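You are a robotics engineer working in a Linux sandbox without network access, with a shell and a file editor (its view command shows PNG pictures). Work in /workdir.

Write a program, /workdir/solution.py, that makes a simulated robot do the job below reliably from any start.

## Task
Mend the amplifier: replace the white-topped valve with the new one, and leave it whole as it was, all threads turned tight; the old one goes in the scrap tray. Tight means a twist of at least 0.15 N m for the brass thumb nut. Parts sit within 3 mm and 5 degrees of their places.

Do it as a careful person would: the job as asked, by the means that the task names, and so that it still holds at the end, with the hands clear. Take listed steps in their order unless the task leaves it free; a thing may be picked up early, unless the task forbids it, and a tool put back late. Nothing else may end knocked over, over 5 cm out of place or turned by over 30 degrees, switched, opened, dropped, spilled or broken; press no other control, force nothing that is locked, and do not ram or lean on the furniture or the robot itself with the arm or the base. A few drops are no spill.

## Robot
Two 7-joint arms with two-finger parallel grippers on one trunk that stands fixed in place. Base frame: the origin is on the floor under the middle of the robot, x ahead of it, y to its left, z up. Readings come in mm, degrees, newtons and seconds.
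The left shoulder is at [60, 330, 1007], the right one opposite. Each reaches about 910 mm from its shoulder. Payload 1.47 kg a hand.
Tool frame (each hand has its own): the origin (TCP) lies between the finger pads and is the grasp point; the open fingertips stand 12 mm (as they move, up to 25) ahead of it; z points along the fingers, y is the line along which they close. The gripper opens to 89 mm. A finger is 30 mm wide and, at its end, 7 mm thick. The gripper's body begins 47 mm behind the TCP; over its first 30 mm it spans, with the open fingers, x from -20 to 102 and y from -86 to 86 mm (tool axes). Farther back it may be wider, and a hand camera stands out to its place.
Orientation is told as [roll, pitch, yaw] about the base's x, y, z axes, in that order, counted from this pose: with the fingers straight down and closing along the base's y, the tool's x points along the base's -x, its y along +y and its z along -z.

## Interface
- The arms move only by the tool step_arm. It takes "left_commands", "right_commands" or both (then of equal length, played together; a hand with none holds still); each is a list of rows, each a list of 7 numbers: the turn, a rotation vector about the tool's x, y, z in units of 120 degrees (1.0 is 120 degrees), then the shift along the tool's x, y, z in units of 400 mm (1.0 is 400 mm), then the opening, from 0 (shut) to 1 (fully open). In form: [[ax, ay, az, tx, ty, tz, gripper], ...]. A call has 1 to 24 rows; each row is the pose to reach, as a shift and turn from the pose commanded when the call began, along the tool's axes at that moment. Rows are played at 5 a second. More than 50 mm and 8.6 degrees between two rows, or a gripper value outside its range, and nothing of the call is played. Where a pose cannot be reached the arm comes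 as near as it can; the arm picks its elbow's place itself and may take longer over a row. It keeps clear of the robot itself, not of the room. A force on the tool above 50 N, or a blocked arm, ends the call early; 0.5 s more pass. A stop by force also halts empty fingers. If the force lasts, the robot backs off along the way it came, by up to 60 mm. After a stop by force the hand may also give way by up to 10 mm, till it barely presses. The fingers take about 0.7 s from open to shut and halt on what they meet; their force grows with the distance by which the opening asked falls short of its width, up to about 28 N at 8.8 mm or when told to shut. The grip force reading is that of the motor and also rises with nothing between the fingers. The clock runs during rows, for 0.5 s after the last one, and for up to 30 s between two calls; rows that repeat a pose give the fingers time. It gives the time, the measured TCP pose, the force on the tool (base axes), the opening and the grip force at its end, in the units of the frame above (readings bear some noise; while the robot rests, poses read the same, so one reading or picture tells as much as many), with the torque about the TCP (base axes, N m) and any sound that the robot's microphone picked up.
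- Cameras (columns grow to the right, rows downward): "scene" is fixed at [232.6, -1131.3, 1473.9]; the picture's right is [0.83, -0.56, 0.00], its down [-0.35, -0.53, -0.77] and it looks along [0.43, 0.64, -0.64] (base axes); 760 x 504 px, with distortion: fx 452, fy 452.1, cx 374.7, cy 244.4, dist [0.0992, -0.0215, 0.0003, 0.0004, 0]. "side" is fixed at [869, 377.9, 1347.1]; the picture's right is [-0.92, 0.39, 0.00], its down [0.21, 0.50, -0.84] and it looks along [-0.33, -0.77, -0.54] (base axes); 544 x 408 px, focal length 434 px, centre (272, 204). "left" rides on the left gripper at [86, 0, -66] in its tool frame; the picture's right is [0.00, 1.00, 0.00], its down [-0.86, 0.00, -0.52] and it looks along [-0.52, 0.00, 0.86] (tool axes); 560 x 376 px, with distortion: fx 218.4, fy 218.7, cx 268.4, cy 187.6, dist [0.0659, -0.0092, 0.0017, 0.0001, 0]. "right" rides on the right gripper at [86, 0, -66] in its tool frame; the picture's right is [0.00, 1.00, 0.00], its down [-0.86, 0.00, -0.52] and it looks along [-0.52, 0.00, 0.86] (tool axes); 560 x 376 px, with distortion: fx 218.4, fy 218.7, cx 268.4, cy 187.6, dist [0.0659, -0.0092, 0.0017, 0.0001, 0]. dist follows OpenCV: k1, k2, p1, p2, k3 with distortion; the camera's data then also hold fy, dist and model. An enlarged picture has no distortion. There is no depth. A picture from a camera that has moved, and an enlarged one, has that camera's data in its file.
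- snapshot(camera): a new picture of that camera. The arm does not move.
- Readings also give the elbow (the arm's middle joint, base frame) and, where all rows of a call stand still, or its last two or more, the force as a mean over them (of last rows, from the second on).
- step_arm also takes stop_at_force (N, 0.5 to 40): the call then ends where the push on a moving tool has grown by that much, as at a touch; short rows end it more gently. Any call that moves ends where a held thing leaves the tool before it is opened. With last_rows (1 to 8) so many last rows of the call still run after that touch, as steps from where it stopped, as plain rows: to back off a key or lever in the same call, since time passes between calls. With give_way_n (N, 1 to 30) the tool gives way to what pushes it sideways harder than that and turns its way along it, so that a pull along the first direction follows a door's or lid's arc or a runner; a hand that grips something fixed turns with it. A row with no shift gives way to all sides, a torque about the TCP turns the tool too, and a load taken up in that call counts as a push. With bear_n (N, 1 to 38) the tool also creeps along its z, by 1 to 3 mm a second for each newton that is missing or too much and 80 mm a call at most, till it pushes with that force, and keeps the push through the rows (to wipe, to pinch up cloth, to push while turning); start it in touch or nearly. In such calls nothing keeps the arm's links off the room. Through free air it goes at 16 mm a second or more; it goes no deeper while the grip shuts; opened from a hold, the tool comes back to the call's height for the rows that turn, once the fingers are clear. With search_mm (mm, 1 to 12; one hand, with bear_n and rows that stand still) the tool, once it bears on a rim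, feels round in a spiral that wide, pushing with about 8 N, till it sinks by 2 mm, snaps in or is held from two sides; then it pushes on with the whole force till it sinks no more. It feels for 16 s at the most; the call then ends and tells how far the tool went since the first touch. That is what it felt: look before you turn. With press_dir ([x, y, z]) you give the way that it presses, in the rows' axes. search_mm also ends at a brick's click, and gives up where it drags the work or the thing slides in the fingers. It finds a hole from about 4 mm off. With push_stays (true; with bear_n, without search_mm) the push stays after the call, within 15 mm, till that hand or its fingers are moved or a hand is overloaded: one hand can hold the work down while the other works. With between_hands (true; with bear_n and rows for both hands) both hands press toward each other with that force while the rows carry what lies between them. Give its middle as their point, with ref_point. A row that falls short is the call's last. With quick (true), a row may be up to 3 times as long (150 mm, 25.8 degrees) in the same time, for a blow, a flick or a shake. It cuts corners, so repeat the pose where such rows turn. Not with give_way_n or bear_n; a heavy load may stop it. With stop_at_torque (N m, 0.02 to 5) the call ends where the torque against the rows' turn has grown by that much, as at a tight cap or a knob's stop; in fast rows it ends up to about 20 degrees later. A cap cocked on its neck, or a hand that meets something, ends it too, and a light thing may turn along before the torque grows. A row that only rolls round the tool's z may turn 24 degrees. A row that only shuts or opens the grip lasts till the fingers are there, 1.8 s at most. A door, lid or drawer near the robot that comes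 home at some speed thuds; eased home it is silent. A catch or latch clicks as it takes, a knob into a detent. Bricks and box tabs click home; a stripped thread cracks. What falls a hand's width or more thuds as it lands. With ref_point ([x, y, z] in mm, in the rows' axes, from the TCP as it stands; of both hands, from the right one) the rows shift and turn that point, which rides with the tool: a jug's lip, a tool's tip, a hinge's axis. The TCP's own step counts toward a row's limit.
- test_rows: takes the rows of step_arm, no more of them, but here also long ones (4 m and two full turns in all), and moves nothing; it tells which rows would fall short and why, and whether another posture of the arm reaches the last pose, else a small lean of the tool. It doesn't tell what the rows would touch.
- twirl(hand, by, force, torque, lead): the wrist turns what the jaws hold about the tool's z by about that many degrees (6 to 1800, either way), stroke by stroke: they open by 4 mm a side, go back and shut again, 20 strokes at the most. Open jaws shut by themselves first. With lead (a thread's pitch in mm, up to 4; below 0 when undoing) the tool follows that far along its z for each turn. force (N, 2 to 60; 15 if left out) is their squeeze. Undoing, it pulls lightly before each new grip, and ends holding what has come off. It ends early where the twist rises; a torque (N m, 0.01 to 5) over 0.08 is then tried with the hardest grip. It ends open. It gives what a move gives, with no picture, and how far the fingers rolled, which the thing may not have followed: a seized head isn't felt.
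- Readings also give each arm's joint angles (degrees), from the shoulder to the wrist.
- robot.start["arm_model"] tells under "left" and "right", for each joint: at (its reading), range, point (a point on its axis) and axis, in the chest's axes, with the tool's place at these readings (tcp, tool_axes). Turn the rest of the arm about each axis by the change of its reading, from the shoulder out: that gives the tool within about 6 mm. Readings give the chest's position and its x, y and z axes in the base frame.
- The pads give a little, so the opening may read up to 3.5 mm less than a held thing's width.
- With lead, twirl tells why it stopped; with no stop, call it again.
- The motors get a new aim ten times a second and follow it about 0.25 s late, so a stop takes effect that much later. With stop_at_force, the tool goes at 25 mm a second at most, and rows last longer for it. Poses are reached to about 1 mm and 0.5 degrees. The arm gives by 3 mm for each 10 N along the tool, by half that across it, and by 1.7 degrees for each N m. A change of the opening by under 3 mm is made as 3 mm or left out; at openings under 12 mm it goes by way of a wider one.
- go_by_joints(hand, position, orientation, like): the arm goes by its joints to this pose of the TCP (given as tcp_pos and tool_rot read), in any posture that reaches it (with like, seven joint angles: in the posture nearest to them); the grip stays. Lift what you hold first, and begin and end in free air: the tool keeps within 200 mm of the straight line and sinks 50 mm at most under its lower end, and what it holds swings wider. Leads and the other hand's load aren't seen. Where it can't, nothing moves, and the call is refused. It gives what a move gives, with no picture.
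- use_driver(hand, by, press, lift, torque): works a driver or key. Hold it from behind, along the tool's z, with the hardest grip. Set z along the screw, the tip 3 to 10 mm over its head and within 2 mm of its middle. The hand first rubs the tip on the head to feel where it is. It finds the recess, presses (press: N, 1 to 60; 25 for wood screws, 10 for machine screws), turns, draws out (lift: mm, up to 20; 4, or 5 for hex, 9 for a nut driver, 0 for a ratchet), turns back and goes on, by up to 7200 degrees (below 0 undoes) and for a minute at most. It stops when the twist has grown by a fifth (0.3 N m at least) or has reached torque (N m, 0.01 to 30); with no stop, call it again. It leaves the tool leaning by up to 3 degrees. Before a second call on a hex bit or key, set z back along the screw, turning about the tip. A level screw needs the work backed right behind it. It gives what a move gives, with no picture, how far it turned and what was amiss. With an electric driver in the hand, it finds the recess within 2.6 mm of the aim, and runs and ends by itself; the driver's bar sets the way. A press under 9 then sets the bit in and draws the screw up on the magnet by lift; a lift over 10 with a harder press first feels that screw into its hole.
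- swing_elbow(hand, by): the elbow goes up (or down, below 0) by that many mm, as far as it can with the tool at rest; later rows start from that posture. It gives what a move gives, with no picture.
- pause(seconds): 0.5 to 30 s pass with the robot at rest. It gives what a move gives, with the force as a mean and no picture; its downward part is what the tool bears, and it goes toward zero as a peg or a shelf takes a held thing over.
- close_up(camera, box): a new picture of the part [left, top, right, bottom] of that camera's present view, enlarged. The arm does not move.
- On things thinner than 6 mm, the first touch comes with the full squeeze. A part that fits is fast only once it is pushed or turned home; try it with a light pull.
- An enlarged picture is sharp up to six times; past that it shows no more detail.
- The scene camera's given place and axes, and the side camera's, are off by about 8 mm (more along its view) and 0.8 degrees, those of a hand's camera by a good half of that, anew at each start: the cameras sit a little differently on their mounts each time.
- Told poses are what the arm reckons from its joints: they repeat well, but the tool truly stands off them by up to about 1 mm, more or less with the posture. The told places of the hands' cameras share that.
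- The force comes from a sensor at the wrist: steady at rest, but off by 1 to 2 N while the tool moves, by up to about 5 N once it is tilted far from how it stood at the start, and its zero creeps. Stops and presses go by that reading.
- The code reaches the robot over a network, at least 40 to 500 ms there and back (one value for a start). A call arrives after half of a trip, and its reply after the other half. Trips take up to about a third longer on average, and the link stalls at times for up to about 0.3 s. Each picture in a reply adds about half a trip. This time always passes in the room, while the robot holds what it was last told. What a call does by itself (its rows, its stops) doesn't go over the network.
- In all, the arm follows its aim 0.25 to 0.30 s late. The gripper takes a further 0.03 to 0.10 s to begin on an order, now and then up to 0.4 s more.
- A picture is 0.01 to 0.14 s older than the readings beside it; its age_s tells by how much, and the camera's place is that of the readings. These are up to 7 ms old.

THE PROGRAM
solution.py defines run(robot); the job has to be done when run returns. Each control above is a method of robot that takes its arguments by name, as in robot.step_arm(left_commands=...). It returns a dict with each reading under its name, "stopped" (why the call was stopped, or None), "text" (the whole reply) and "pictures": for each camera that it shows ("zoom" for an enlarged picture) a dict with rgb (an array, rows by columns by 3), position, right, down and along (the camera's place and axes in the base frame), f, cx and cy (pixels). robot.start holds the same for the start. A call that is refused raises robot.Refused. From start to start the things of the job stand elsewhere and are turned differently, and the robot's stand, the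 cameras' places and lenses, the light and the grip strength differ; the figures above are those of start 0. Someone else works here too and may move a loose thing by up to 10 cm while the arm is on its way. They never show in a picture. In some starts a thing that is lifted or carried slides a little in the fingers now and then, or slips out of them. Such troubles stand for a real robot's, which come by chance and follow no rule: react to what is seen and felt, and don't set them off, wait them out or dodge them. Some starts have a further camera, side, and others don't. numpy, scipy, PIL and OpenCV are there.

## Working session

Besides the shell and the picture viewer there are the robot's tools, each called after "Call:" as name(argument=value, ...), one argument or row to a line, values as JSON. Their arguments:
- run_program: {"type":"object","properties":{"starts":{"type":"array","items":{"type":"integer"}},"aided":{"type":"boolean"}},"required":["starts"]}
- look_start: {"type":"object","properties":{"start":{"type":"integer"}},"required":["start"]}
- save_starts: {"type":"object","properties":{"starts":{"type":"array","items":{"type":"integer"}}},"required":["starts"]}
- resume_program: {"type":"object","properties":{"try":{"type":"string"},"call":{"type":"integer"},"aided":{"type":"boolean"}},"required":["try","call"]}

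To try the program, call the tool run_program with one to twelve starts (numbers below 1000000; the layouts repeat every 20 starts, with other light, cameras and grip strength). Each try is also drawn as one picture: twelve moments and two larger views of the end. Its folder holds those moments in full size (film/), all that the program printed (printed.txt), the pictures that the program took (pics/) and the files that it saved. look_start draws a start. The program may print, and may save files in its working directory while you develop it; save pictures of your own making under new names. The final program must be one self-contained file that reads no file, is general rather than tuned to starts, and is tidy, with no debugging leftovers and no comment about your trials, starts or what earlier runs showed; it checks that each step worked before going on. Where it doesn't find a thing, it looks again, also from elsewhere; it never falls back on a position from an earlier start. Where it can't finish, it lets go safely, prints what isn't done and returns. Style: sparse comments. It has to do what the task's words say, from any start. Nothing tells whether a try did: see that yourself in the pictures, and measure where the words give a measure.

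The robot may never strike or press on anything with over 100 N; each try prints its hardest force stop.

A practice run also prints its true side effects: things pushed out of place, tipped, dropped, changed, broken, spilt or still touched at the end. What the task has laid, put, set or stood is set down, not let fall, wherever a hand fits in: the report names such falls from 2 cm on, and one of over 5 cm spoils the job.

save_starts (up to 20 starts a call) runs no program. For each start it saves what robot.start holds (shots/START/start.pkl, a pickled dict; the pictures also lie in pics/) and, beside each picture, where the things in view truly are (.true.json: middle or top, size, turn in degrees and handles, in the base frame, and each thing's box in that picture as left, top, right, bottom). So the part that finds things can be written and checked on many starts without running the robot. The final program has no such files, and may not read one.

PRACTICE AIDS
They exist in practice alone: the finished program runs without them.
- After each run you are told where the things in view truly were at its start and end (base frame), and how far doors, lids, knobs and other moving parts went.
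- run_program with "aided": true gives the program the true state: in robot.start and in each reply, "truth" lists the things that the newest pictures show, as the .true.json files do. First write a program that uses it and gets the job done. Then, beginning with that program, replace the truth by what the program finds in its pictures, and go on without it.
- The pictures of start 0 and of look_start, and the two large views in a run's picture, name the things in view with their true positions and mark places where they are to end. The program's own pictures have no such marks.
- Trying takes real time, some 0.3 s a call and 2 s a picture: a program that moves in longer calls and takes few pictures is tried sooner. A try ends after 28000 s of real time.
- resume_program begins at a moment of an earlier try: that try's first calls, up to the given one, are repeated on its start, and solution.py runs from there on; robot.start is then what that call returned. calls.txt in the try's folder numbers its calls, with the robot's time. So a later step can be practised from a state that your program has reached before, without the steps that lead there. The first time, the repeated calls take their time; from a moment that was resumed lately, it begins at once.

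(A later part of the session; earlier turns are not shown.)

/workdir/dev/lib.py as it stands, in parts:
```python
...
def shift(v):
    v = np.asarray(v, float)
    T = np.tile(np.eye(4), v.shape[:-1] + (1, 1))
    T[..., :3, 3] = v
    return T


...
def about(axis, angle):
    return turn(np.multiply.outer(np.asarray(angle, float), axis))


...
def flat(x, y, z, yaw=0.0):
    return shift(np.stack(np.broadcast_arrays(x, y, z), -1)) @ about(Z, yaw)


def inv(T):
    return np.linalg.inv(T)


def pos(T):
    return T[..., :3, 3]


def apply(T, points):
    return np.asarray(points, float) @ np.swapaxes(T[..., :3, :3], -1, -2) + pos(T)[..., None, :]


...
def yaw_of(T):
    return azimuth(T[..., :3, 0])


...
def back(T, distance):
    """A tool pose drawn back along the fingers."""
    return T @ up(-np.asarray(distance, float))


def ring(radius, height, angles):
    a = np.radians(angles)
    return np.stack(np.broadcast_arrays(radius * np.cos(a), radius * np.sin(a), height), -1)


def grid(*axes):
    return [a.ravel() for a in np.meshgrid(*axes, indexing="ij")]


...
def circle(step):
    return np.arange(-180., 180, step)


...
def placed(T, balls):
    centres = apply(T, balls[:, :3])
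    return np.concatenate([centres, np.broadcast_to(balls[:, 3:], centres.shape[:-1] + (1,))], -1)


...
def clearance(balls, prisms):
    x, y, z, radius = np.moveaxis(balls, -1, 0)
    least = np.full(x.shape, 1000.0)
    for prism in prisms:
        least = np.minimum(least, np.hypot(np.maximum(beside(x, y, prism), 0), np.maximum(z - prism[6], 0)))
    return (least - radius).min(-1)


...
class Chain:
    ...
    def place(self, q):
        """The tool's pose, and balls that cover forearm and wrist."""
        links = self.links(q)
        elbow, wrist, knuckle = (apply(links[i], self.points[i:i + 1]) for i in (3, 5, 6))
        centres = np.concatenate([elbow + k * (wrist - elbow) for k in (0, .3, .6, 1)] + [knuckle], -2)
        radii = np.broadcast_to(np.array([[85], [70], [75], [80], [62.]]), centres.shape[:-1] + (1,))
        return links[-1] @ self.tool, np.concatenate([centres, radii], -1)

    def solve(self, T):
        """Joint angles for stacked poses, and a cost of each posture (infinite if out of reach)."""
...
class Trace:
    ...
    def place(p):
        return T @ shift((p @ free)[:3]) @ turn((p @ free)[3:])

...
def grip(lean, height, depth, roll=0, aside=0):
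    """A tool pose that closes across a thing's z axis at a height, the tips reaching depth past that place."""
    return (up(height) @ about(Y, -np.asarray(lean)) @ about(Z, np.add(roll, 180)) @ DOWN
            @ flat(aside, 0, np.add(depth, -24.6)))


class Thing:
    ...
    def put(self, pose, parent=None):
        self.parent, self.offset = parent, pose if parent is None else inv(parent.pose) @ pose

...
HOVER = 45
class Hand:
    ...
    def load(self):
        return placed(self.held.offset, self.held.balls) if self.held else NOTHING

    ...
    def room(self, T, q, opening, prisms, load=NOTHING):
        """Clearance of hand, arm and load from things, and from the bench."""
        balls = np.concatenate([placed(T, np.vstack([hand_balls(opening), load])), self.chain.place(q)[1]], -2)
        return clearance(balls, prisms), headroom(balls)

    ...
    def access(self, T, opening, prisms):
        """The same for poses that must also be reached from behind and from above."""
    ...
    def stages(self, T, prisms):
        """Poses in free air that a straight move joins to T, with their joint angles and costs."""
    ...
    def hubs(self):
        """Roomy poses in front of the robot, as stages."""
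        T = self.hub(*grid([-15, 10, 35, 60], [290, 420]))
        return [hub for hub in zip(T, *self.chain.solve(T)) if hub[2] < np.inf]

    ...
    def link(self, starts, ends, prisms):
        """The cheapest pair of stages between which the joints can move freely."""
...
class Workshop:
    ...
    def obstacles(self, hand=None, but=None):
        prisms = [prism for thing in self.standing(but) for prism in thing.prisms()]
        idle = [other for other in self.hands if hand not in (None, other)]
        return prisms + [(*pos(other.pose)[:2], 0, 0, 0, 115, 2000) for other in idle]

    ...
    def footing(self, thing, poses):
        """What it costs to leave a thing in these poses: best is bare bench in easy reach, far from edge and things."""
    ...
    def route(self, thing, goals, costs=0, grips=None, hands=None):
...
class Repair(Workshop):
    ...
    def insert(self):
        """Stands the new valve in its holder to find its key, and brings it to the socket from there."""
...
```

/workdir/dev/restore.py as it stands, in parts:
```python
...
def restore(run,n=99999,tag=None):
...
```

```bash
cd /workdir; cat dev/restore.py dev/x_res.py dev/main.py; sed -n 1,200p dev/rec.py | head -120; ls runs/044_start148 runs/044_start141; grep -n "first nut" runs/044_start148/trace.txt | sed -n 1,40p | cut -c1-200
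```

```text
"""rebuild a Repair from a run's last state dump before call n (no robot)"""
import sys; sys.path.insert(0,'/workdir/dev')
from logs import *; import lib as L; from lib import *
np.set_printoptions(precision=1, suppress=True, linewidth=170)
def restore(run,n=99999,tag=None):
    R=load(run); 
    class Robot:
        class Refused(Exception): pass
        start=R[0][3]
    w=Repair(Robot); names={t.name:t for t in w.things}|{h.name:h for h in w.hands}
    for m,name,k,o,st,tg in R:
        if m>n: break
        if name=='state':
            for t,d in o['things'].items():
                names[t].__dict__.update(d); names[t].parent=names.get(d['parent'])
            for h,d in o['hands'].items(): names[h].__dict__.update(d)
            if tg==tag: break
        if 'left_tcp_pos' in o:
            for h in w.hands: h.read(o); h.aim=h.pose
        if name=='snapshot':
            c=k['camera']; w.views.append(View(o['pictures'][c],names.get(c)))
    return w

def _load(run):
    out = []
    with open(f'/workdir/runs/{run}/log.pkl', 'rb') as f:
        while True:
            try: r = pickle.load(f)
            except Exception: break
            out.append(r)
    return out


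def _pics(o): return {c: dict(p, rgb=cv2.imdecode(p['rgb'], 1)) for c, p in o['pictures'].items()}


_init = Workshop.__init__
def _init2(w, robot):
    robot.start = dict(robot.start, pictures=_pics(_load(RUN)[0][3])); _init(w, robot)
Workshop.__init__ = _init2


def RESUME(w, R):
    names = {t.name: t for t in w.things} | {h.name: h for h in w.hands}; w.views = []
    for m, name, k, o, st, tg in _load(RUN):
        if name == 'state':
            for t, d in o['things'].items():
                names[t].__dict__.update(d); names[t].parent = names.get(d['parent'])
            for h, d in o['hands'].items(): names[h].__dict__.update(d)
            if tg == TAG: break
        if 'left_tcp_pos' in o:
            for h in w.hands: h.read(o)
        if name in ('snapshot', 'start'):
            w.views += [View(p, names.get(c)) for c, p in _pics(o).items()]
    for h in w.hands: h.read(R.start); h.aim = h.pose; h.jaws = h.opening
    w.working = names[WORKING]
    globals()['FIRST'] = [s.name for s in w.steps()].index(TAG)
    if 'AFTER' in globals(): AFTER(w, R)

NAMES = {'amplifier': 'valve power amplifier', 'scrap tray': 'scrap tray', 'valve holder': 'valve holder', 'bar': 'retaining bar', 'first nut': 'brass thumb nut', 'second nut': 'brass thumb nut', 'old valve': 'white-topped valve', 'new valve': 'valve'}
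MID = {'amplifier': 81, 'scrap tray': 15, 'valve holder': 12, 'bar': -6, 'first nut': 6.5, 'second nut': 6.5}


def err(R, t):
    c = [x for x in (R.truth or []) if x['name'] == NAMES.get(t.name)]
    if not c or t.offset is None: return ''
    p = apply(t.pose, [[0, 0, MID.get(t.name, 0)]])[0]
    x = min(c, key=lambda x: np.linalg.norm(p - x['centre']))
    return 'err %s yaw %.1f/%s tilt %.1f/%s' % (np.round(p - x['centre'], 1), wrap(yaw_of(t.pose) + 90), x['yaw'], slant(t.pose), x['tilt'])


def run(robot):
    import time, copy
    R = Rec(robot)
    def hook(cls, name, after):
        f0 = getattr(cls, name)
        def f(*a, **k):
            t0 = time.process_time(); r = f0(*a, **k); after(r, time.process_time() - t0, *a); return r
        setattr(cls, name, f)
    def onfit(r, dt, t, v, reach):
        o, p = t.offset, t.parent; t0 = t.pose; t.put(r[0], p)
        R.note('fit', t.name, 'reach', reach, 'sup %.2f' % r[1], 'moved', np.round(pos(r[0]) - pos(t0), 1), err(R, t), '%.1fs' % dt); t.offset = o
        R.dump('fit', {}, dict(thing=t.name, prior=t0, pose=r[0], sup=r[1], reach=reach, camera=v.hand.camera if v.hand else None))
    fit0 = Workshop.confirm
    def confirm(w, t, v, reach=7):
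        f0 = t.fit
        def f(v, reach):
            t0 = time.process_time(); r = f0(v, reach); onfit(r, time.process_time() - t0, t, v, reach); return r
        t.fit = f
        try: return fit0(w, t, v, reach)
        finally: del t.fit
    Workshop.confirm = confirm
    hook(Nut, 'fit', lambda r, dt, t, v, reach: reach == 14 and onfit(r, dt, t, v, reach))
    hook(Workshop, 'calibrate', lambda r, dt, w, h: (R.note('cal', h.name, pos(inv(CAMERA) @ h.camera), rotvec(inv(CAMERA) @ h.camera), err(R, w.amp), '%.1fs' % dt), R.dump('cal', {}, dict(hand=h.name, camera=h.camera, amp=w.amp.pose))))
    hook(Workshop, 'route', lambda r, dt, w, t, *a: R.note('route', t.name, '%.1f' % r.cost, r.hand and (r.hand.name, 'lean %.0f' % slant(r.grip @ DOWN), np.round(pos(r.grip)), 'goal', np.round(pos(r.goal)), 'tilt %.0f' % slant(r.goal)), '%.1fs' % dt))
    hook(Workshop, 'carry', lambda r, dt, w, h, *a: R.note('held', h.held.name, err(R, h.held)))
    hook(Workshop, 'let_go', lambda r, dt, w, h, *a: R.note('let go', *[(t.name, err(R, t)) for t in w.things if t.offset is not None and gap(t.pose, a[0]) < 1]))
    hook(Repair, 'wrench', lambda r, dt, w, n: R.note('wrench', r.hand.name, 'lean %.0f' % slant(r.grip @ DOWN), r.low, r.high, '%.1fs' % dt))
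    hook(Valve, 'stripe', lambda r, dt, t, v: R.note('stripe', r, r is not None and wrap(yaw_of(t.pose) + r + 90), err(R, t)))
    Setback.__init__ = lambda e, m: R.note('SETBACK', m)
    hook(Workshop, 'perched', lambda r, dt, w, t, g, *a: R.note('perched', t.name, len(g), r, err(R, t), '%.1fs' % dt))
    repair = Repair(R)
    if 'RESUME' in globals(): RESUME(repair, R)
    steps = (repair.steps() + [Step('clear', repair.clear_off)])[globals().get('FIRST', 0):globals().get('LAST', 99)]
    def save():
        st = dict(things={t.name: {k: (v.name if k == 'parent' and v is not None else v) for k, v in t.__dict__.items() if k != 'perch'} for t in repair.things},
                  hands={h.name: dict(camera=h.camera, calibrated=h.calibrated, offsets=h.offsets, jaws=h.jaws) for h in repair.hands})
        R.dump('state', {}, st)
    for number, (name, step, vital) in enumerate(steps):
        R.note('=====', name); R.tag = name; save()
        def guarded():
            try: step()
            finally: pass
        try:
            if not repair.attempt(guarded, globals().get('TRIES', 7)):
                print('Not done:', name)
                if vital: return
        except Exception:
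            R.note(traceback.format_exc()); print('CRASH', name, traceback.format_exc()[-300:]); return
    print('done, calls', R.n)


import pickle, sys, traceback
np.set_printoptions(precision=2, suppress=True, linewidth=170)


class Rec:
    """dev only: logs calls"""
    def __init__(s, robot):
        s.r, s.start, s.Refused = robot, robot.start, robot.Refused
        s.f = open('log.pkl', 'wb'); s.t = open('trace.txt', 'w'); s.n = 0; s.truth = robot.start.get('truth'); s.tag = ''
        s.dump('start', {}, robot.start)
    def dump(s, name, k, o):
        o = dict(o)
        o['pictures'] = {c: dict(p, rgb=cv2.imencode('.png', p['rgb'])[1]) for c, p in o.get('pictures', {}).items()}
        who = sys._getframe(2); st = []
        while who and len(st) < 8:
            st.append(who.f_code.co_name); who = who.f_back
        pickle.dump((s.n, name, k, o, st, s.tag), s.f); s.f.flush()
        h = k.get('hand') or k.get('camera') or ('left' if 'left_commands' in k else 'right')
        if h + '_tcp_pos' in o:
            g = lambda x: str(o[h + '_' + x]).replace(', ', ' ')
            ex = [l for l in o.get('text', '').split('\n') if l and not l.startswith(('left_', 'right_', 'chest', 'clock', 'truth', 'right joints', 'left joints', 'stops so far'))]
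            print(s.n, '%.0f' % o['clock'], name[:5], h[0], '<'.join(x for x in st if x not in ('play', 'line', 'f', 'run', '<module>', 'guarded', 'attempt', '_run_code', '_run_module_as_main', 'detour', 'by_joints'))[:44], g('tcp_pos'), g('tool_rot'), 'F', g('contact_force'), 'T', g('wrist_torque'), 'o', g('opening'),
                  {a[-6:]: b for a, b in k.items() if a not in ('press_dir', 'left_commands', 'right_commands', 'hand', 'position', 'orientation', 'like', 'camera', 'box')} or '', ' | '.join(ex).replace('the force on the tool changed by as much as was asked', 'force').split('; the commanded')[0][:160] if name not in ('snapshot', 'close_up') else '', file=s.t, flush=True)
    def note(s, *a): print('#', *a, file=s.t, flush=True)
    def __getattr__(s, name):
        def f(**k):
            s.n += 1
            try: o = getattr(s.r, name)(**k)
            except s.Refused as e:
                s.note('REFUSED', name, str(e)[:300]); raise
            if o.get('truth'): s.truth = o['truth']
            s.dump(name, k, o); return o
        return f
runs/044_start141:
calls.txt
film
film.png
log.pkl
pics
printed.txt
solution.py
trace.txt

runs/044_start148:
calls.txt
film
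film.png
log.pkl
pics
printed.txt
solution.py
trace.txt
55:# ===== take off the first nut
61:# fit first nut reach 7 sup 0.74 moved [-0.2  0.4  0. ] err [-0.4  0.4 -0.5] yaw -45.8/-110.0 tilt 0.0/0 0.1s
98:# route first nut 4.6 ('right', 'lean 0', array([ 0., -0., 26.]), 'goal', array([600., 100., 740.]), 'tilt 0') 0.1s
102:# DROP first nut [102.0, 51.0, 179.0] -> ([40.0, -82.0, 157.0], 0) ([103.0, 51.0, 6.0], 0)
103:# SETBACK the first nut slipped out of the fingers
112:# perched first nut 1 False err [ 0.4 -0.   0.5] yaw -109.8/95.0 tilt 0.0/0 1.7s
119:# fit first nut reach 14 sup 0.98 moved [-9.   0.4  0. ] err [-0.6 -0.6  0.5] yaw 90.0/95.0 tilt 0.0/0 0.2s
120:# fit first nut reach 3 sup 0.98 moved [-0.  0.  0.] err [-0.6 -0.6  0.5] yaw 90.0/95.0 tilt 0.0/0 0.1s
228:# ===== have the first nut at hand
352:# route first nut inf None 0.0s
353:# route first nut inf None 0.1s
354:# route first nut inf None 0.2s
355:# route first nut inf None 0.1s
356:# SETBACK no hand can bring the first nut where it belongs
360:# route first nut inf None 0.0s
361:# route first nut inf None 0.1s
362:# route first nut inf None 0.2s
363:# route first nut inf None 0.2s
364:# SETBACK no hand can bring the first nut where it belongs
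367:# route first nut inf None 0.0s
368:# route first nut inf None 0.2s
369:# route first nut inf None 0.2s
370:# route first nut inf None 0.2s
371:# SETBACK no hand can bring the first nut where it belongs
374:# route first nut inf None 0.0s
375:# route first nut inf None 0.2s
376:# route first nut inf None 0.2s
377:# route first nut inf None 0.2s
378:# SETBACK no hand can bring the first nut where it belongs
381:# route first nut inf None 0.0s
382:# route first nut inf None 0.1s
383:# route first nut inf None 0.2s
384:# route first nut inf None 0.1s
385:# SETBACK no hand can bring the first nut where it belongs
388:# route first nut inf None 0.0s
389:# route first nut inf None 0.2s
390:# route first nut inf None 0.1s
391:# route first nut inf None 0.1s
392:# SETBACK no hand can bring the first nut where it belongs
```

```bash
cd /workdir; cat dev/mock2.py; cat dev/m2.sh; cat src/20_arm.py
```

```text
"""planning under disturbances: mock2.py MODE seed0 seed1;  MODE in plain, shift, move, drop"""
import sys,io,contextlib; sys.path.insert(0,'/workdir/dev')
from mock import *
BARE=pickle.load(open('/workdir/dev/bare.pkl','rb'))
GX,GY=np.meshgrid(np.arange(-200,1200,10.),np.arange(-1200,1200,10.),indexing='ij')
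def ghost(t,T):
    g=copy.copy(t); g.put(T); g.propped=False; return g
def foot(t,T):
    if len(t.balls) and not isinstance(t,Amplifier): return placed(T,t.balls)*[1,1,0,1]
    p=np.vstack([apply(flat(x,y,0,a),lattice(np.linspace(-hx,hx,5),np.linspace(-hy,hy,7),[0])) for x,y,a,hx,hy,r,_ in ghost(t,T).prisms()])
    return np.c_[p,np.full(len(p),3.)]
def play(mode,seed):
    n=seed%20; rng=np.random.default_rng(seed); R,w=setup(n); notes=[]
    inland=10*cv2.distanceTransform(np.uint8(BARE[n]),cv2.DIST_L2,5)
    def truth(t): return R.true[t] if t in R.true else t.pose if t.offset is not None else None
    def others(t): return [p for o in w.things if o is not t and not o.in_hand and truth(o) is not None and (o in R.true or o.parent is None) for p in ghost(o,truth(o)).prisms()]
    def free(t,T,m):
        b=foot(t,T); return clearance(b,others(t))>m and (sample(inland,(b[:,1::-1]+[1200,200])/10)-b[:,3]).min()>0
    def nudge(t,r,a,m=12):
        T0=truth(t)
        for _ in range(200):
            T=shift(ring(rng.uniform(r/2.5,r),0,rng.uniform(0,360)))@shift(pos(T0))@about(Z,rng.uniform(-a,a))@shift(-pos(T0))@T0
            if free(t,T,m): R.true[t]=T; return True
    nudge(w.amp,4,1.5,0)
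    if mode=='shift':
        nudge(w.amp,25,8)
        for t in (w.tray,w.holder,w.new): nudge(t,80,40)
    first=dict(R.true); bare=BARE[n].copy()
    for t,T in first.items(): bare&=np.min([beside(GX,GY,p) for p in ghost(t,T).prisms()],0)>(14 if t is w.amp else 5)
    L.overhead=lambda views,kind,x,*a,**k: bare.astype(np.float32) if kind=='bench' and x.shape==bare.shape else real_over([v for v in views if v.rgb.any()],kind,x,*a,**k)
    def seek(views,patches,yaws,area=None,*a,**k):
        for t,T in R.true.items():
            if t.patches is patches and not (isinstance(t,Nut) and t.sure):
                x,y,z=pos(T) if not isinstance(t,Nut) else apply(T,[[0,0,6.5]])[0]
                if area and not(area[0]<x<area[1] and area[2]<y<area[3]): break
                return itertools.repeat((flat(x,y,BENCH,azimuth(T[:3,2]) if isinstance(t,Valve) else yaw_of(T)),.9))
        return real_seek(views,patches,yaws,*a,**k) if area is None else itertools.repeat((np.eye(4),0))
    L.seek=seek
    def fit(t,v,reach):
        if t in R.true and t.parent is None:
            near=gap(R.true[t],t.pose)<reach+(16 if reach>10 else 3) or isinstance(t,Nut) and reach>10 and np.linalg.norm(pos(R.true[t]-t.pose)[:2])<25
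            T=R.true[t]@about(Z,circle(1) if isinstance(t,(Nut,Valve)) and reach<10 else [0])
            return (T[swing(T,t.pose).argmin()],.9) if near else (t.pose,.1)
        return t.pose,.9
    Thing.fit=Nut.fit=Valve.fit=fit; w.perched=lambda *a:False
    take0,carry0=w.take,w.carry; left=[2]
    def take(t,route):
        if mode=='move' and t.parent is None and left[0] and rng.random()<.4 and nudge(t,100,20): left[0]-=1; notes.append('MOVED '+t.name)
        take0(t,route)
    def carry(h,goal,*a):
        t=h.held
        if mode=='drop' and left[0] and rng.random()<.25:
            for _ in range(300):
                p=pos(t.pose)+rng.random()*(pos(goal)-pos(t.pose))+rng.normal(0,30,3); k=rng.integers(3)
                if isinstance(t,Nut): T=flat(*p[:2],BENCH,rng.uniform(0,360))@[np.eye(4),up(11.5)@about(Y,90),up(13)@DOWN][k]
                else: T=flat(*p[:2],BENCH,rng.uniform(0,360) if isinstance(t,Valve) else yaw_of(t.pose)+rng.normal(0,20))@t.resting
                if free(t,T,2):
                    left[0]-=1; R.true[t]=T; h.opening=R.o[h.name+'_opening']=0.; h.jaws=0
                    notes.append('DROP %s %s tilt %.0f gap %.0f'%(t.name,np.round(pos(T)[:2]),slant(T),clearance(foot(t,T),others(t)))); raise Setback('dropped')
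        carry0(h,goal,*a)
    drag0=w.drag
    def drag(t):
        p=t.pose; r=drag0(t); notes.append('DRAG %s %s %.0f'%(t.name,r,gap(p,t.pose)))
        if r: R.true[t]=shift(pos(t.pose-p))@R.true.get(t,p)
        return r
    w.take,w.carry,w.drag=take,carry,drag
    t0=time.time(); out=io.StringIO(); res='ok'
    try:
        with contextlib.redirect_stdout(out):
            for name,step,vital in w.steps()+[Step('clear',w.clear_off)]:
                if not w.attempt(step,5) and vital: res='FAILED '+name; break
    except Exception: res='CRASH '+name+traceback.format_exc()[-700:]
    sb=collections.Counter(l[9:] for l in out.getvalue().splitlines() if 'dropped' not in l and 'no longer' not in l)
    print(mode,seed,'L%d'%n,res,R.n,'%.0fs'%(time.time()-t0),*R.log,notes or '',dict(sb) or '',flush=True); Workshop.lift=LIFT
    return R,w
LIFT=Workshop.lift
if __name__=='__main__':
    for s in range(int(sys.argv[2]),int(sys.argv[3])): play(sys.argv[1],s)
#!/bin/bash
# m2.sh mode a b
cd /workdir; export OMP_NUM_THREADS=1 OPENBLAS_NUM_THREADS=1; m=$((($2+$3)/2))
python -W ignore dev/mock2.py $1 $2 $m > /tmp/m_$1_1.txt 2>&1 & python -W ignore dev/mock2.py $1 $m $3 > /tmp/m_$1_2.txt 2>&1; wait
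cat /tmp/m_$1_1.txt /tmp/m_$1_2.txt | sed 's/unreach@cal<use<observer//g' > /tmp/m_$1.txt

# ---------------------------------------------------------------- the arms

def tip_reach(opening):
    return np.sqrt(55 ** 2 - (opening / 2 - 9) ** 2) - 29.8


def hand_balls(opening):
    """Balls (x, y, z, radius) that cover fingers, gripper and camera, in the tool frame."""
    tip = tip_reach(opening)
    balls = [(0, 0, -142, 56), (0, 0, -180, 58), (86, 0, -74, 27), (62, 0, -115, 25)]
    for side in (-1, 1):
        balls += [(0, side * y, z, r) for y, z, r in ((12, -67, 22), (26, -86, 28), (20, -112, 38))]
        balls += [(0, side * (opening / 4 + 31), tip / 2 - 76, 19)]
        for back, out, r in ((3.5, 3.5, 3.5), (13, 4.5, 4.5), (23, 6, 6), (33, 8, 8), (45, 14, 11), (59, 23, 13)):
            balls += [(x * (17 - r), side * (opening / 2 + out), tip - back, r) for x in (-1, 0, 1)]
    return np.array(balls)


def placed(T, balls):
    centres = apply(T, balls[:, :3])
    return np.concatenate([centres, np.broadcast_to(balls[:, 3:], centres.shape[:-1] + (1,))], -1)


def beside(x, y, prism):
    """Level distance from a prism: (x, y, yaw, half length, half width, corner radius, top)."""
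    px, py, yaw, hx, hy, r, _ = prism
    c, s, dx, dy = np.cos(np.radians(yaw)), np.sin(np.radians(yaw)), x - px, y - py
    return np.hypot(np.maximum(abs(c * dx + s * dy) - hx, 0), np.maximum(abs(c * dy - s * dx) - hy, 0)) - r


def clearance(balls, prisms):
    x, y, z, radius = np.moveaxis(balls, -1, 0)
    least = np.full(x.shape, 1000.0)
    for prism in prisms:
        least = np.minimum(least, np.hypot(np.maximum(beside(x, y, prism), 0), np.maximum(z - prism[6], 0)))
    return (least - radius).min(-1)


def ground(x, y, prisms):
    return np.max([np.full(np.shape(x), BENCH)] + [(beside(x, y, prism) <= 0) * prism[6] for prism in prisms], 0)


def headroom(balls):
    return (balls[..., 2] - balls[..., 3]).min(-1) - BENCH


class Chain:
    """Kinematics of one arm; solved with the elbow in the arm's upright plane."""

    def __init__(self, model, chest):
        self.limits = np.array(model["range"], float)
        self.points = np.array(model["point"]) + chest
        self.axes = unit(np.array(model["axis"]))
        self.tool = shift(np.array(model["tcp"]) + chest)
        self.tool[:3, :3] = Rotation.from_matrix(np.array(model["tool_axes"]).T).as_matrix()
        links = self.links(-np.array(model["at"]))
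        self.points = np.array([apply(T, [p])[0] for T, p in zip(links, self.points)])
        self.axes = np.round([T[:3, :3] @ a for T, a in zip(links, self.axes)])
        self.tool = links[-1] @ self.tool
        self.shoulder = self.points[0]

    def links(self, q):
        T, out = np.eye(4), []
        for i in range(7):
            T = T @ shift(self.points[i]) @ about(self.axes[i], q[..., i]) @ shift(-self.points[i])
            out.append(T)
        return out

    def place(self, q):
        """The tool's pose, and balls that cover forearm and wrist."""
        links = self.links(q)
        elbow, wrist, knuckle = (apply(links[i], self.points[i:i + 1]) for i in (3, 5, 6))
        centres = np.concatenate([elbow + k * (wrist - elbow) for k in (0, .3, .6, 1)] + [knuckle], -2)
        radii = np.broadcast_to(np.array([[85], [70], [75], [80], [62.]]), centres.shape[:-1] + (1,))
        return links[-1] @ self.tool, np.concatenate([centres, radii], -1)

    def solve(self, T):
        """Joint angles for stacked poses, and a cost of each posture (infinite if out of reach)."""
        upper, fore = self.points[3] - self.shoulder, self.points[5] - self.points[3]
        offset = pos(self.tool) - self.points[5]
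        a, b = np.linalg.norm(upper), np.linalg.norm(fore)
        z, p = T[..., :3, 2], pos(T) - self.shoulder
        hinge = unit(np.cross(z, np.cross(np.cross(Z, p - offset[2] * z), z)))
        for _ in range(14):
            wrist = p - offset[2] * z - offset[0] * np.cross(hinge, z)
            out, far = unit(wrist * [1, 1, 0]), np.linalg.norm(wrist, axis=-1)
            bend = np.arccos(np.clip((far ** 2 - a * a - b * b) / (2 * a * b), -1, 1))
            lift = np.arccos(wrist[..., 2] / far) - np.arctan2(b * np.sin(bend), a + b * np.cos(bend))
            pitch = (lift + bend - np.arctan2(fore[0], fore[2]))[..., None]
            forearm, normal = out * np.sin(pitch) + Z * np.cos(pitch), np.cross(Z, out)
            step = np.cross(z, forearm)
            miss = np.sum(hinge * forearm, -1)
            step = unit(step * np.sign(np.sum(step * hinge, -1, keepdims=True)))
            used, hinge = hinge, unit(hinge + .6 * step * np.minimum(1, 30 * abs(miss))[..., None])

        def angle(u, v, axis):
            return np.arctan2(np.sum(np.cross(u, v) * axis, -1), np.sum(u * v, -1))

        q2 = lift - np.arctan2(upper[0], upper[2])
        q = np.degrees(np.stack([np.arctan2(out[..., 1], out[..., 0]), q2, 0 * q2, pitch[..., 0] - q2,
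                                 angle(normal, used, forearm), angle(forearm, z, used),
                                 angle(used, -T[..., :3, 1], z)], -1)) * self.axes.sum(-1)
        room = np.minimum(q - self.limits[:, 0], self.limits[:, 1] - q).min(-1)
        fine = (far < a + b - 5) & (far > 230) & (abs(miss) < .01) & (room > 22) & (q[..., 1] > -65)
        stretch = np.clip((far - (a + b - 45)) / 40, 0, 1)
        cost = 2.5 * stretch ** 2 + 3 * stretch ** 10 + (q[..., 6] / 150) ** 4 + (q[..., 4] / 90) ** 2
        return q, np.where(fine, cost + np.exp(-(q[..., 5] / 15) ** 2), np.inf)
```

```bash
cd /workdir; cat > /tmp/t148.py <<'E'
import sys; sys.path.insert(0,'/workdir/dev')
from restore import *
w=restore('044_start148',tag='tighten the nuts'); w.working=w.hands[1]
t=w.nuts[0]; print(pos(t.pose), pos(inv(w.amp.pose)@t.pose), pos(w.amp.pose), yaw_of(w.amp.pose))
for o in w.things: print(o.name, pos(o.pose), o.parent and o.parent.name)
balls, prisms = placed(t.pose, t.balls), w.obstacles(but=t)
moves = ring(np.array([[30], [55], [80]]), 0, circle(20)).reshape(-1, 3)
swept = placed(shift(np.multiply.outer([.1, .3, .6], moves)) @ t.pose, t.balls)
costs = w.footing(t, shift(moves) @ t.pose); print(costs)
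print(clearance(balls,prisms), clearance(swept, prisms).min(0))
tops = apply(t.pose, t.crest) + t.girth * Z
spin, lean = grid(circle(20), [8, 22, 36, 50,62])
T = shift(tops)[:, None] @ about(Z, spin) @ grip(lean, 0, 0, 0, 14)
for h in w.hands:
    T_=T.reshape(-1,4,4)
    q,c=h.chain.solve(T_); room,height=h.room(T_,q,0,prisms)
    a=h.access(T_,0,prisms)
    print(h.name); 
    for i in np.argsort(-room)[:14]: print(spin[i],lean[i],'%.1f %.1f %.1f %.1f'%(c[i],room[i],height[i],a[i]))
E
python -W ignore /tmp/t148.py
```

```text
[ 557.4 -154.6  740. ] [103.1  52.2   0. ] [ 672.1 -140.4  740. ] 160.24059211749366
amplifier [ 672.1 -140.4  740. ] None
leaflet [960. -30. 740.] None
scrap tray [654.8 308.8 740. ] None
valve holder [ 616.5 -373.9  740. ] None
socket [ 621.9 -160.4  840. ] amplifier
bar [ 635.6 -126.3  890. ] amplifier
first nut [ 557.4 -154.6  740. ] None
second nut [661.7 -49.1 890. ] amplifier
old valve [661.2 316.8 759.5] scrap tray
sound valve [646.6 -93.  840. ] amplifier
new valve [ 621.2 -162.3  840. ] socket
[inf inf inf inf inf inf inf inf inf inf inf inf inf inf inf inf inf inf inf inf inf inf inf inf inf inf inf inf inf inf inf inf 7.7 inf inf inf inf inf inf inf inf inf
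 inf inf inf inf inf inf inf inf 7.  inf inf inf]
-10.660615235591493 [-11.2 -12.1 -12.5 -12.5 -12.5 -12.5 -12.5 -12.5 -12.5 -12.3  -9.2  -8.1  -7.7  -7.7  -8.1  -8.7  -9.5 -10.3  -9.2 -10.1 -11.6 -12.5 -12.5 -12.5 -12.5 -12.5 -12.5 -12.5
 -12.5 -12.   -5.2  -5.2  -5.8  -6.6  -7.5  -8.4  -6.8  -8.2 -10.3 -12.5 -12.5 -12.5 -12.5 -12.5 -12.5 -12.5 -12.5 -12.5  -3.9  -2.8  -3.5  -4.3  -5.2  -6.1]
left
-80.0 62 inf -3.5 14.9 inf
-80.0 50 inf -3.5 15.4 inf
-100.0 50 1.0 -3.5 15.4 inf
0.0 62 inf -3.5 14.9 inf
-20.0 62 0.3 -3.5 12.8 inf
-40.0 62 0.0 -3.5 9.0 inf
-60.0 62 0.1 -3.5 10.0 inf
-60.0 50 0.3 -3.5 15.4 inf
-40.0 50 0.0 -3.8 15.4 inf
-20.0 50 inf -4.5 15.4 inf
-40.0 36 inf -4.5 15.9 inf
-100.0 36 0.5 -4.5 15.9 inf
-80.0 36 0.6 -4.5 15.9 inf
-60.0 36 inf -4.5 15.9 inf
right
-80.0 62 1.1 -3.5 14.9 inf
-80.0 50 1.0 -3.5 15.4 inf
-100.0 50 1.0 -3.5 15.4 inf
0.0 62 0.1 -3.5 9.1 inf
-20.0 62 inf -3.5 9.3 inf
-40.0 62 1.9 -3.5 14.9 inf
-60.0 62 1.4 -3.5 14.9 inf
-60.0 50 1.2 -3.5 15.4 inf
-40.0 50 1.5 -3.8 15.4 inf
-20.0 50 inf -4.5 15.4 inf
-40.0 36 1.0 -4.5 15.9 inf
-100.0 36 0.9 -4.5 15.9 inf
-80.0 36 0.8 -4.5 15.9 inf
-60.0 36 0.8 -4.5 15.9 inf
```

```bash
cd /workdir; cat > /tmp/t141.py <<'E'
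import sys; sys.path.insert(0,'/workdir/dev')
from restore import *
w=restore('044_start141',n=57); h=w.hands[1]; w.working=h
R=load('044_start141')
for m,name,k,o,st,tg in R:
    if name=='fit':
        t={t.name:t for t in w.things}[o['thing']]; t.put(o['pose']); t.sure=True
    if name=='cal': h.camera=o['camera']; h.calibrated=True
for o in w.things: print(o.name, o.offset is not None and pos(o.pose), o.parent and o.parent.name)
goals = w.holder.pose @ flat(0, 0, 59.75, circle(10))
r=w.route(w.new,goals); print(r.cost, r.hand.name)
G=back(r.place@r.grip,HOVER); print(G, h.chain.solve(G[None]))
pr=w.obstacles(h); print(h.joints,h.opening)
ends=h.stages(G,pr); print(len(ends)); 
for e in ends: print(pos(e[0]),e[1],e[2])
st=h.stages(h.pose,pr); print(len(st))
for e in st[:4]: print(pos(e[0]),e[1],e[2])
print(h.link(st,ends,pr))
for hub in h.hubs(): print(pos(hub[0]),hub[1], h.link([hub],ends,pr) is not None, h.link(st,[hub],pr) is not None)
q,c=h.chain.solve(G[None]); print(h.room(G[None],q,h.opening,pr), h.room(G[None],q,43,pr))
E
python -W ignore /tmp/t141.py
```

```text
amplifier [ 404.8 -479.7  740. ] None
leaflet [ 620. -655.  740.] None
scrap tray [ 659.4 -165.9  740. ] None
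valve holder [ 249.3 -646.1  740. ] None
socket [ 351.6 -471.5  840. ] amplifier
bar [ 379.5 -448.8  890. ] amplifier
first nut [ 316.  -500.6  890. ] amplifier
second nut [ 443.  -396.9  890. ] amplifier
old valve [ 351.6 -471.5  840. ] amplifier
sound valve [ 407.4 -426.   840. ] amplifier
new valve [ 201.8 -723.6  754.8] None
12.249975530649914 right
[[   0.3   -0.8    0.6  155.4]
 [  -0.7   -0.6   -0.4 -686.9]
 [   0.7   -0.3   -0.7  805.1]
 [   0.     0.     0.     1. ]] (array([[-112.6,   22.1,    0. ,  158.9,  -73.9,  -47.9,   18.8]]), array([0.7]))
[-47.6  -9.6   7.3 137.2 -33.6  62.4 118.3] 82.0
1
[ 155.4 -686.9  805.1] [-112.6   22.1    0.   158.9  -73.9  -47.9   18.8] 3.375762493458131
18
[ 276.1 -649.6  926.7] [-40.   -9.5  -0.  137.2 -34.7  63.1 119.1] 2.7276754326836454
[ 226.6 -699.1  926.7] [-51.1  -9.7  -0.  138.2 -37.7  57.3 111.5] 72.4070347099826
[ 206.1 -649.6  926.7] [-48.2 -19.9  -0.  147.4 -36.7  59.4 113. ] 72.44377750568398
[ 276.1 -649.6  961.7] [-39.4 -12.4  -0.  134.1 -33.   68.3 116. ] 37.46062660197838
None
[ 340.2 -405.1 1157. ] [-15.  -32.9  -0.  115.3  -0.   97.6   0. ] False True
[ 465.8 -438.7 1157. ] [-15.   -8.8  -0.   95.1   0.   93.6   0. ] False True
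[ 345.7 -279.6 1157. ] [ 10.  -32.9  -0.  115.3   0.   97.6   0. ] False True
[ 473.7 -257.1 1157. ] [10.  -8.8 -0.  95.1 -0.  93.6  0. ] False True
[ 297.7 -163.7 1157. ] [ 35.  -32.9  -0.  115.3   0.   97.6   0. ] False True
[ 404.1  -89.1 1157. ] [35.  -8.8 -0.  95.1  0.  93.6  0. ] False True
[ 205.1  -78.9 1157. ] [ 60.  -32.9  -0.  115.3   0.   97.6   0. ] False True
[ 270.1   33.7 1157. ] [60.  -8.8 -0.  95.1 -0.  93.6 -0. ] False True
(array([36.8]), array([32.9])) (array([17.9]), array([32.1]))
```

```bash
cd /workdir; for n in 142 143 140; do echo == $n; grep -v "regrip\|twist<unscrew" runs/044_start$n/trace.txt | sed -E 's/ T \[[^]]*\]//' | awk '/# DROP/{f=1} f' | grep "^#" | cut -c1-190 | head -42; done
```

```text
== 142
# DROP first nut [38.0, 82.0, 249.0] -> ([40.0, -82.0, 157.0], 0) ([-10.0, 15.0, 56.0], 0)
# SETBACK the first nut slipped out of the fingers
# fit amplifier reach 7 sup 0.82 moved [0. 0. 0.] err [-0.5  0.6  0. ] yaw -82.0/-82.0 tilt 0.0/0 0.3s
# perched first nut 1 False err [-37.6 -72.7 111.5] yaw -126.0/155.0 tilt 0.0/0 1.7s
# fit first nut reach 14 sup 0.92 moved [ 3.4 13.3  0. ] err [-0.1  0.5 -0.5] yaw 90.0/-82.0 tilt 0.0/0 0.2s
# fit first nut reach 3 sup 0.93 moved [ 0. -0.  0.] err [-0.1  0.5 -0.5] yaw 90.0/-82.0 tilt 0.0/0 0.1s
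# fit first nut reach 14 sup 0.89 moved [-0.6 -0.9  0. ] err [-0.7 -0.4 -0.5] yaw 90.0/-82.0 tilt 0.0/0 0.2s
# fit first nut reach 3 sup 0.90 moved [ 0. -0.  0.] err [-0.7 -0.4 -0.5] yaw 90.0/-82.0 tilt 0.0/0 0.1s
# fit first nut reach 14 sup 0.95 moved [-0.8 -3.1  0. ] err [-0.3  1.1  1.5] yaw 90.0/155.0 tilt 0.0/0 0.2s
# fit first nut reach 3 sup 0.95 moved [ 0. -0.  0.] err [-0.3  1.1  1.5] yaw 90.0/155.0 tilt 0.0/0 0.1s
# route first nut inf None 0.4s
# SETBACK the first nut could not be laid on the bench
# route first nut inf None 0.5s
# SETBACK the first nut could not be laid on the bench
# route first nut inf None 0.6s
# SETBACK the first nut could not be laid on the bench
# route first nut inf None 0.6s
# SETBACK the first nut could not be laid on the bench
# route first nut inf None 0.4s
# SETBACK the first nut could not be laid on the bench
# ===== take off the second nut
# wrench right lean 0 36.0 332.0 0.6s
# fit second nut reach 7 sup 0.75 moved [1.6 0.7 0. ] err [ 1.1  1.  -0.5] yaw -46.0/-82.0 tilt 0.0/0 0.1s
# route second nut 3.4 ('right', 'lean 0', array([ 0.,  0., 26.]), 'goal', array([640., -60., 740.]), 'tilt 0') 0.1s
# DROP second nut [23.0, -220.0, 46.0] -> ([46.0, -236.0, 6.0], 180) ([-10.0, 15.0, 56.0], 0)
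# SETBACK the second nut slipped out of the fingers
# fit amplifier reach 7 sup 0.86 moved [0. 0. 0.] err [-0.5  0.6  0. ] yaw -82.0/-82.0 tilt 0.0/0 0.5s
# perched second nut 1 False err [ 24.9 -13.    0.5] yaw 179.9/84.0 tilt 0.0/180 3.2s
# fit second nut reach 14 sup 0.82 moved [ 2.8 -1.  13. ] err [-0.3  0.   0.5] yaw -90.0/84.0 tilt 180.0/180 0.2s
# fit second nut reach 3 sup 0.81 moved [0. 0. 0.] err [-0.3  0.   0.5] yaw -90.0/84.0 tilt 180.0/180 0.2s
# route second nut 38.7 ('right', 'lean 120', array([-12.,   0., -14.]), 'goal', array([600., -60., 762.]), 'tilt 90') 1.6s
# fit second nut reach 7 sup 0.87 moved [-1.1  0.2  0. ] err [-1.5  0.2  0.5] yaw 105.0/84.0 tilt 180.0/180 0.2s
# DROP second nut [48.0, -236.0, 58.0] -> ([47.0, -246.0, 6.0], 180) ([-10.0, 15.0, 56.0], 0)
# SETBACK the second nut slipped out of the fingers
# fit second nut reach 14 sup 0.90 moved [ 3.5 -0.6 13. ] err [-0.3  0.1  0.5] yaw -90.0/81.0 tilt 180.0/180 0.2s
# fit second nut reach 3 sup 0.90 moved [-0.  0.  0.] err [-0.3  0.1  0.5] yaw -90.0/81.0 tilt 180.0/180 0.1s
# route second nut 38.4 ('right', 'lean 120', array([-12.,   0., -14.]), 'goal', array([600., -60., 762.]), 'tilt 90') 1.5s
# fit second nut reach 7 sup 0.88 moved [-0.6 -0.4  0. ] err [-0.8 -0.3  0.5] yaw 120.0/81.0 tilt 180.0/180 0.2s
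# held second nut err [-0.4  0.3  1.9] yaw 15.1/-180.0 tilt 89.9/90
# let go ('second nut', 'err [-4.   7.  -4.5] yaw 90.0/-178.0 tilt 0.0/90')
# fit second nut reach 20 sup 0.71 moved [  4.2 -18.1  11.7] err [-0.1 -4.6  0.7] yaw -162.0/-178.0 tilt 90.0/90 14.9s
# route second nut 22.2 ('right', 'lean 55', array([-19.,   0.,  12.]), 'goal', array([640., -60., 749.]), 'tilt 35') 4.2s
== 143
# DROP first nut [-51.0, 232.0, 45.0] -> ([40.0, -81.0, 157.0], 0) ([-52.0, 232.0, 6.0], 0)
# SETBACK the first nut slipped out of the fingers
# fit amplifier reach 7 sup 0.77 moved [0. 0. 0.] err [-0.7  0.7  0. ] yaw -92.9/-93.0 tilt 0.0/0 0.5s
# perched first nut 1 False err [-0.1  0.5  0.5] yaw -0.2/-132.0 tilt 0.0/0 1.5s
# fit first nut reach 14 sup 0.99 moved [-1.3  4.   0. ] err [0.6 0.6 0.5] yaw 90.0/-132.0 tilt 0.0/0 0.2s
# fit first nut reach 3 sup 0.99 moved [0. 0. 0.] err [0.6 0.6 0.5] yaw 90.0/-132.0 tilt 0.0/0 0.1s
# ===== take off the second nut
# wrench right lean 0 52.0 348.0 0.3s
# fit second nut reach 7 sup 0.75 moved [-0.8  0.5  0. ] err [-1.2  1.1 -0.5] yaw -40.9/-93.0 tilt 0.0/0 0.1s
# route second nut 4.7 ('right', 'lean 0', array([ 0.,  0., 26.]), 'goal', array([660., -40., 740.]), 'tilt 0') 0.1s
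# held second nut err [0.2 0.5 0.4] yaw 179.9/38.0 tilt 0.2/0
# let go ('second nut', 'err [-1.   0.   0.5] yaw 90.0/38.0 tilt 0.0/0')
# fit second nut reach 20 sup 0.90 moved [ 1.5 -0.3  0. ] err [ 0.5 -0.3  0.5] yaw 90.0/38.0 tilt 0.0/0 0.3s
# ===== take off the bar
# route bar 7.6 ('right', 'lean 0', array([-0., -0., 14.]), 'goal', array([ 680., -660.,  752.]), 'tilt 0') 2.6s
# fit bar reach 7 sup 0.77 moved [ 1.  -0.5  0. ] err [0.4 0.3 0. ] yaw -93.1/-93.0 tilt 0.0/0 0.4s
# held bar err [-0.3  0.6  0.1] yaw -119.9/-120.0 tilt 0.0/1
# let go ('bar', 'err [0. 0. 0.] yaw -120.0/-120.0 tilt 0.0/0')
# fit bar reach 20 sup 0.79 moved [ 0.7 -0.   0. ] err [ 0.7 -0.   0. ] yaw -120.1/-120.0 tilt 0.0/0 0.4s
# ===== put the old valve in the scrap tray
# route old valve 6.7 ('right', 'lean 10', array([-2., -0., 34.]), 'goal', array([635., 202., 775.]), 'tilt 62') 0.3s
# fit old valve reach 7 sup 0.90 moved [ 0.7 -0.9  0. ] err [ 0.3 -0.1  0. ] yaw 177.1/-93.0 tilt 0.4/0 0.1s
# fit scrap tray reach 7 sup 0.59 moved [-1.9  0.9  0. ] err [-2.4  0.7  0. ] yaw -157.9/-68.0 tilt 0.0/0 0.4s
# held old valve err [-0.3  0.2  0.1] yaw -97.8/-9.0 tilt 62.0/62
# held old valve err [-0.3  0.2  0.1] yaw -97.8/-9.0 tilt 62.0/62
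# let go ('old valve', 'err [-8.4  5.7  0.3] yaw 82.1/-103.0 tilt 91.3/92')
# fit old valve reach 20 sup 0.75 moved [28.6 -7.6 -0.7] err [20.2 -1.9 -0.4] yaw -97.9/-103.0 tilt 91.3/92 1.0s
# ===== have the first nut at hand
# ===== have the second nut at hand
# ===== plug in the new valve
# fit new valve reach 7 sup 0.99 moved [-0.1 -0.5  0. ] err [-0.4 -1.3 -0.2] yaw 179.2/-136.0 tilt 0.7/0 0.1s
# stripe None False err [-0.4 -1.3 -0.2] yaw 179.2/-136.0 tilt 0.7/0
# fit new valve reach 7 sup 0.92 moved [-1.3  1.5  0. ] err [-1.7  0.2 -0.2] yaw 179.2/-136.0 tilt 0.1/0 0.2s
# stripe None False err [-1.7  0.2 -0.2] yaw 179.2/-136.0 tilt 0.1/0
# fit new valve reach 7 sup 0.99 moved [ 2.1 -1.1  0. ] err [ 0.4 -0.9 -0.2] yaw 179.2/-136.0 tilt 0.4/0 0.1s
# stripe 45.858015199114845 -134.90322977693842 err [ 0.4 -0.9 -0.2] yaw 179.2/-136.0 tilt 0.4/0
# fit new valve reach 7 sup 0.99 moved [-0.4  0.2  0. ] err [ 0.  -0.8 -0.2] yaw -134.9/-136.0 tilt 0.9/0 0.1s
# stripe -1.4744608966545627 -136.3786317665324 err [ 0.  -0.8 -0.2] yaw -134.9/-136.0 tilt 0.9/0
# route new valve -7.3 ('right', 'lean 0', array([-0., -0., 33.]), 'goal', array([ 639., -279.,  840.]), 'tilt 0') 0.2s
# route new valve -7.3 ('right', 'lean 0', array([-0., -0., 33.]), 'goal', array([ 639., -279.,  840.]), 'tilt 0') 0.2s
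# fit new valve reach 7 sup 0.96 moved [-0.1 -0.6 -0. ] err [-0.  -1.3 -0.2] yaw -136.4/-136.0 tilt 0.4/0 0.1s
# DROP new valve [41.0, 36.0, 144.0] -> ([39.0, -35.0, 100.0], 0) ([-3.0, 43.0, 91.0], 60)
== 140
# DROP second nut [52.0, -154.0, 177.0] -> ([-146.0, -296.0, 11.0], 90) ([148.0, -135.0, 6.0], 0)
# SETBACK the second nut slipped out of the fingers
# fit amplifier reach 7 sup 0.82 moved [0. 0. 0.] err [-0.2 -0.1  0. ] yaw -98.8/-99.0 tilt 0.0/0 0.4s
# perched second nut 1 False err [97.9  3.3  0.5] yaw -118.4/66.0 tilt 0.0/0 2.2s
# fit second nut reach 14 sup 0.88 moved [10.1 -4.3  0. ] err [-0.9  1.   0.5] yaw 90.0/66.0 tilt 0.0/0 0.3s
# fit second nut reach 3 sup 0.88 moved [0. 0. 0.] err [-0.9  1.   0.5] yaw 90.0/66.0 tilt 0.0/0 0.2s
# fit second nut reach 14 sup 1.00 moved [ 1.1 -1.9  0. ] err [ 0.2 -1.   0.5] yaw 90.0/66.0 tilt 0.0/0 0.2s
# fit second nut reach 3 sup 1.00 moved [ 0. -0.  0.] err [ 0.2 -1.   0.5] yaw 90.0/66.0 tilt 0.0/0 0.2s
# fit second nut reach 14 sup 0.82 moved [-2.7  5.4 11.7] err [ 0.4 -1.4  0.7] yaw 18.0/101.0 tilt 90.0/90 2.5s
# fit second nut reach 3 sup 0.83 moved [-0.6 -0.2  0. ] err [-0.1 -1.6  0.7] yaw 18.0/101.0 tilt 90.0/90 0.5s
# route second nut inf None 0.0s
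# SETBACK the second nut could not be laid on the bench
# route second nut inf None 0.1s
# SETBACK the second nut could not be laid on the bench
# route second nut inf None 0.1s
# SETBACK the second nut could not be laid on the bench
# route second nut inf None 0.1s
# SETBACK the second nut could not be laid on the bench
# route second nut inf None 0.0s
# SETBACK the second nut could not be laid on the bench
# ===== take off the bar
# route bar 5.7 ('right', 'lean 0', array([-0., -0., 14.]), 'goal', array([ 680., -620.,  752.]), 'tilt 0') 3.3s
# fit bar reach 7 sup 0.78 moved [0.4 0.  0. ] err [ 0.6 -0.   0. ] yaw -98.8/-99.0 tilt 0.0/0 0.5s
# SETBACK the bar slipped out of the fingers
# fit amplifier reach 7 sup 0.75 moved [0. 0. 0.] err [-0.2 -0.1  0. ] yaw -98.8/-99.0 tilt 0.0/0 0.4s
# perched bar 1 False err [-2.1 -3.1  0. ] yaw -179.8/-180.0 tilt 0.0/0 2.4s
# fit bar reach 3 sup 0.16 moved [ 1.3 -0.1  0. ] err [ -48.3 -122.4    0. ] yaw 91.4/-180.0 tilt 0.0/0 0.3s
# fit bar reach 3 sup 0.16 moved [ 1.2 -0.1  0. ] err [ -57.7 -121.9    0. ] yaw 87.9/-180.0 tilt 0.0/0 0.2s
# fit bar reach 3 sup 0.10 moved [-0.  0.  0.] err [101.1 -79.5   0. ] yaw 104.0/-180.0 tilt 0.0/0 0.2s
# fit bar reach 3 sup 0.10 moved [-0.8 -0.1  0. ] err [ 89.8 -81.5   0. ] yaw 96.0/-180.0 tilt 0.0/0 0.4s
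# fit bar reach 3 sup 0.24 moved [ 0. -0.  0.] err [-211.4  198.     0. ] yaw -89.1/-180.0 tilt 0.0/0 0.2s
# fit bar reach 3 sup 0.39 moved [-0.  -0.3  0. ] err [-207.1  184.6    0. ] yaw -90.0/-180.0 tilt 0.0/0 0.2s
# fit bar reach 3 sup 0.31 moved [-0.   0.1  0. ] err [-209.7  143.6    0. ] yaw -89.9/-180.0 tilt 0.0/0 0.2s
# fit bar reach 3 sup 0.36 moved [-0. -0.  0.] err [-206.3  132.2    0. ] yaw -90.0/-180.0 tilt 0.0/0 0.2s
# fit bar reach 3 sup 0.81 moved [0. 0. 0.] err [-0.2 -0.5  0. ] yaw -179.7/-180.0 tilt 0.0/0 0.3s
# ===== put the old valve in the scrap tray
# route old valve 6.3 ('right', 'lean 10', array([-2., -0., 34.]), 'goal', array([ 634., -119.,  775.]), 'tilt 62') 0.4s
# fit old valve reach 7 sup 0.80 moved [ 0.3 -0.5  0. ] err [ 0.1 -1.1  0. ] yaw 171.2/-99.0 tilt 0.2/0 0.1s
# fit scrap tray reach 7 sup 0.69 moved [0.7 2.2 0. ] err [1.3 1.5 0. ] yaw 156.1/-113.0 tilt 0.0/0 0.3s
# held old valve err [ 0.9 -0.4  1.2] yaw -143.8/-54.0 tilt 62.0/62
# held old valve err [ 0.9 -0.4  1.2] yaw -143.8/-54.0 tilt 62.0/62
# let go ('old valve', 'err [-9.7  4.5  0.3] yaw 36.1/43.0 tilt 91.3/92')
```

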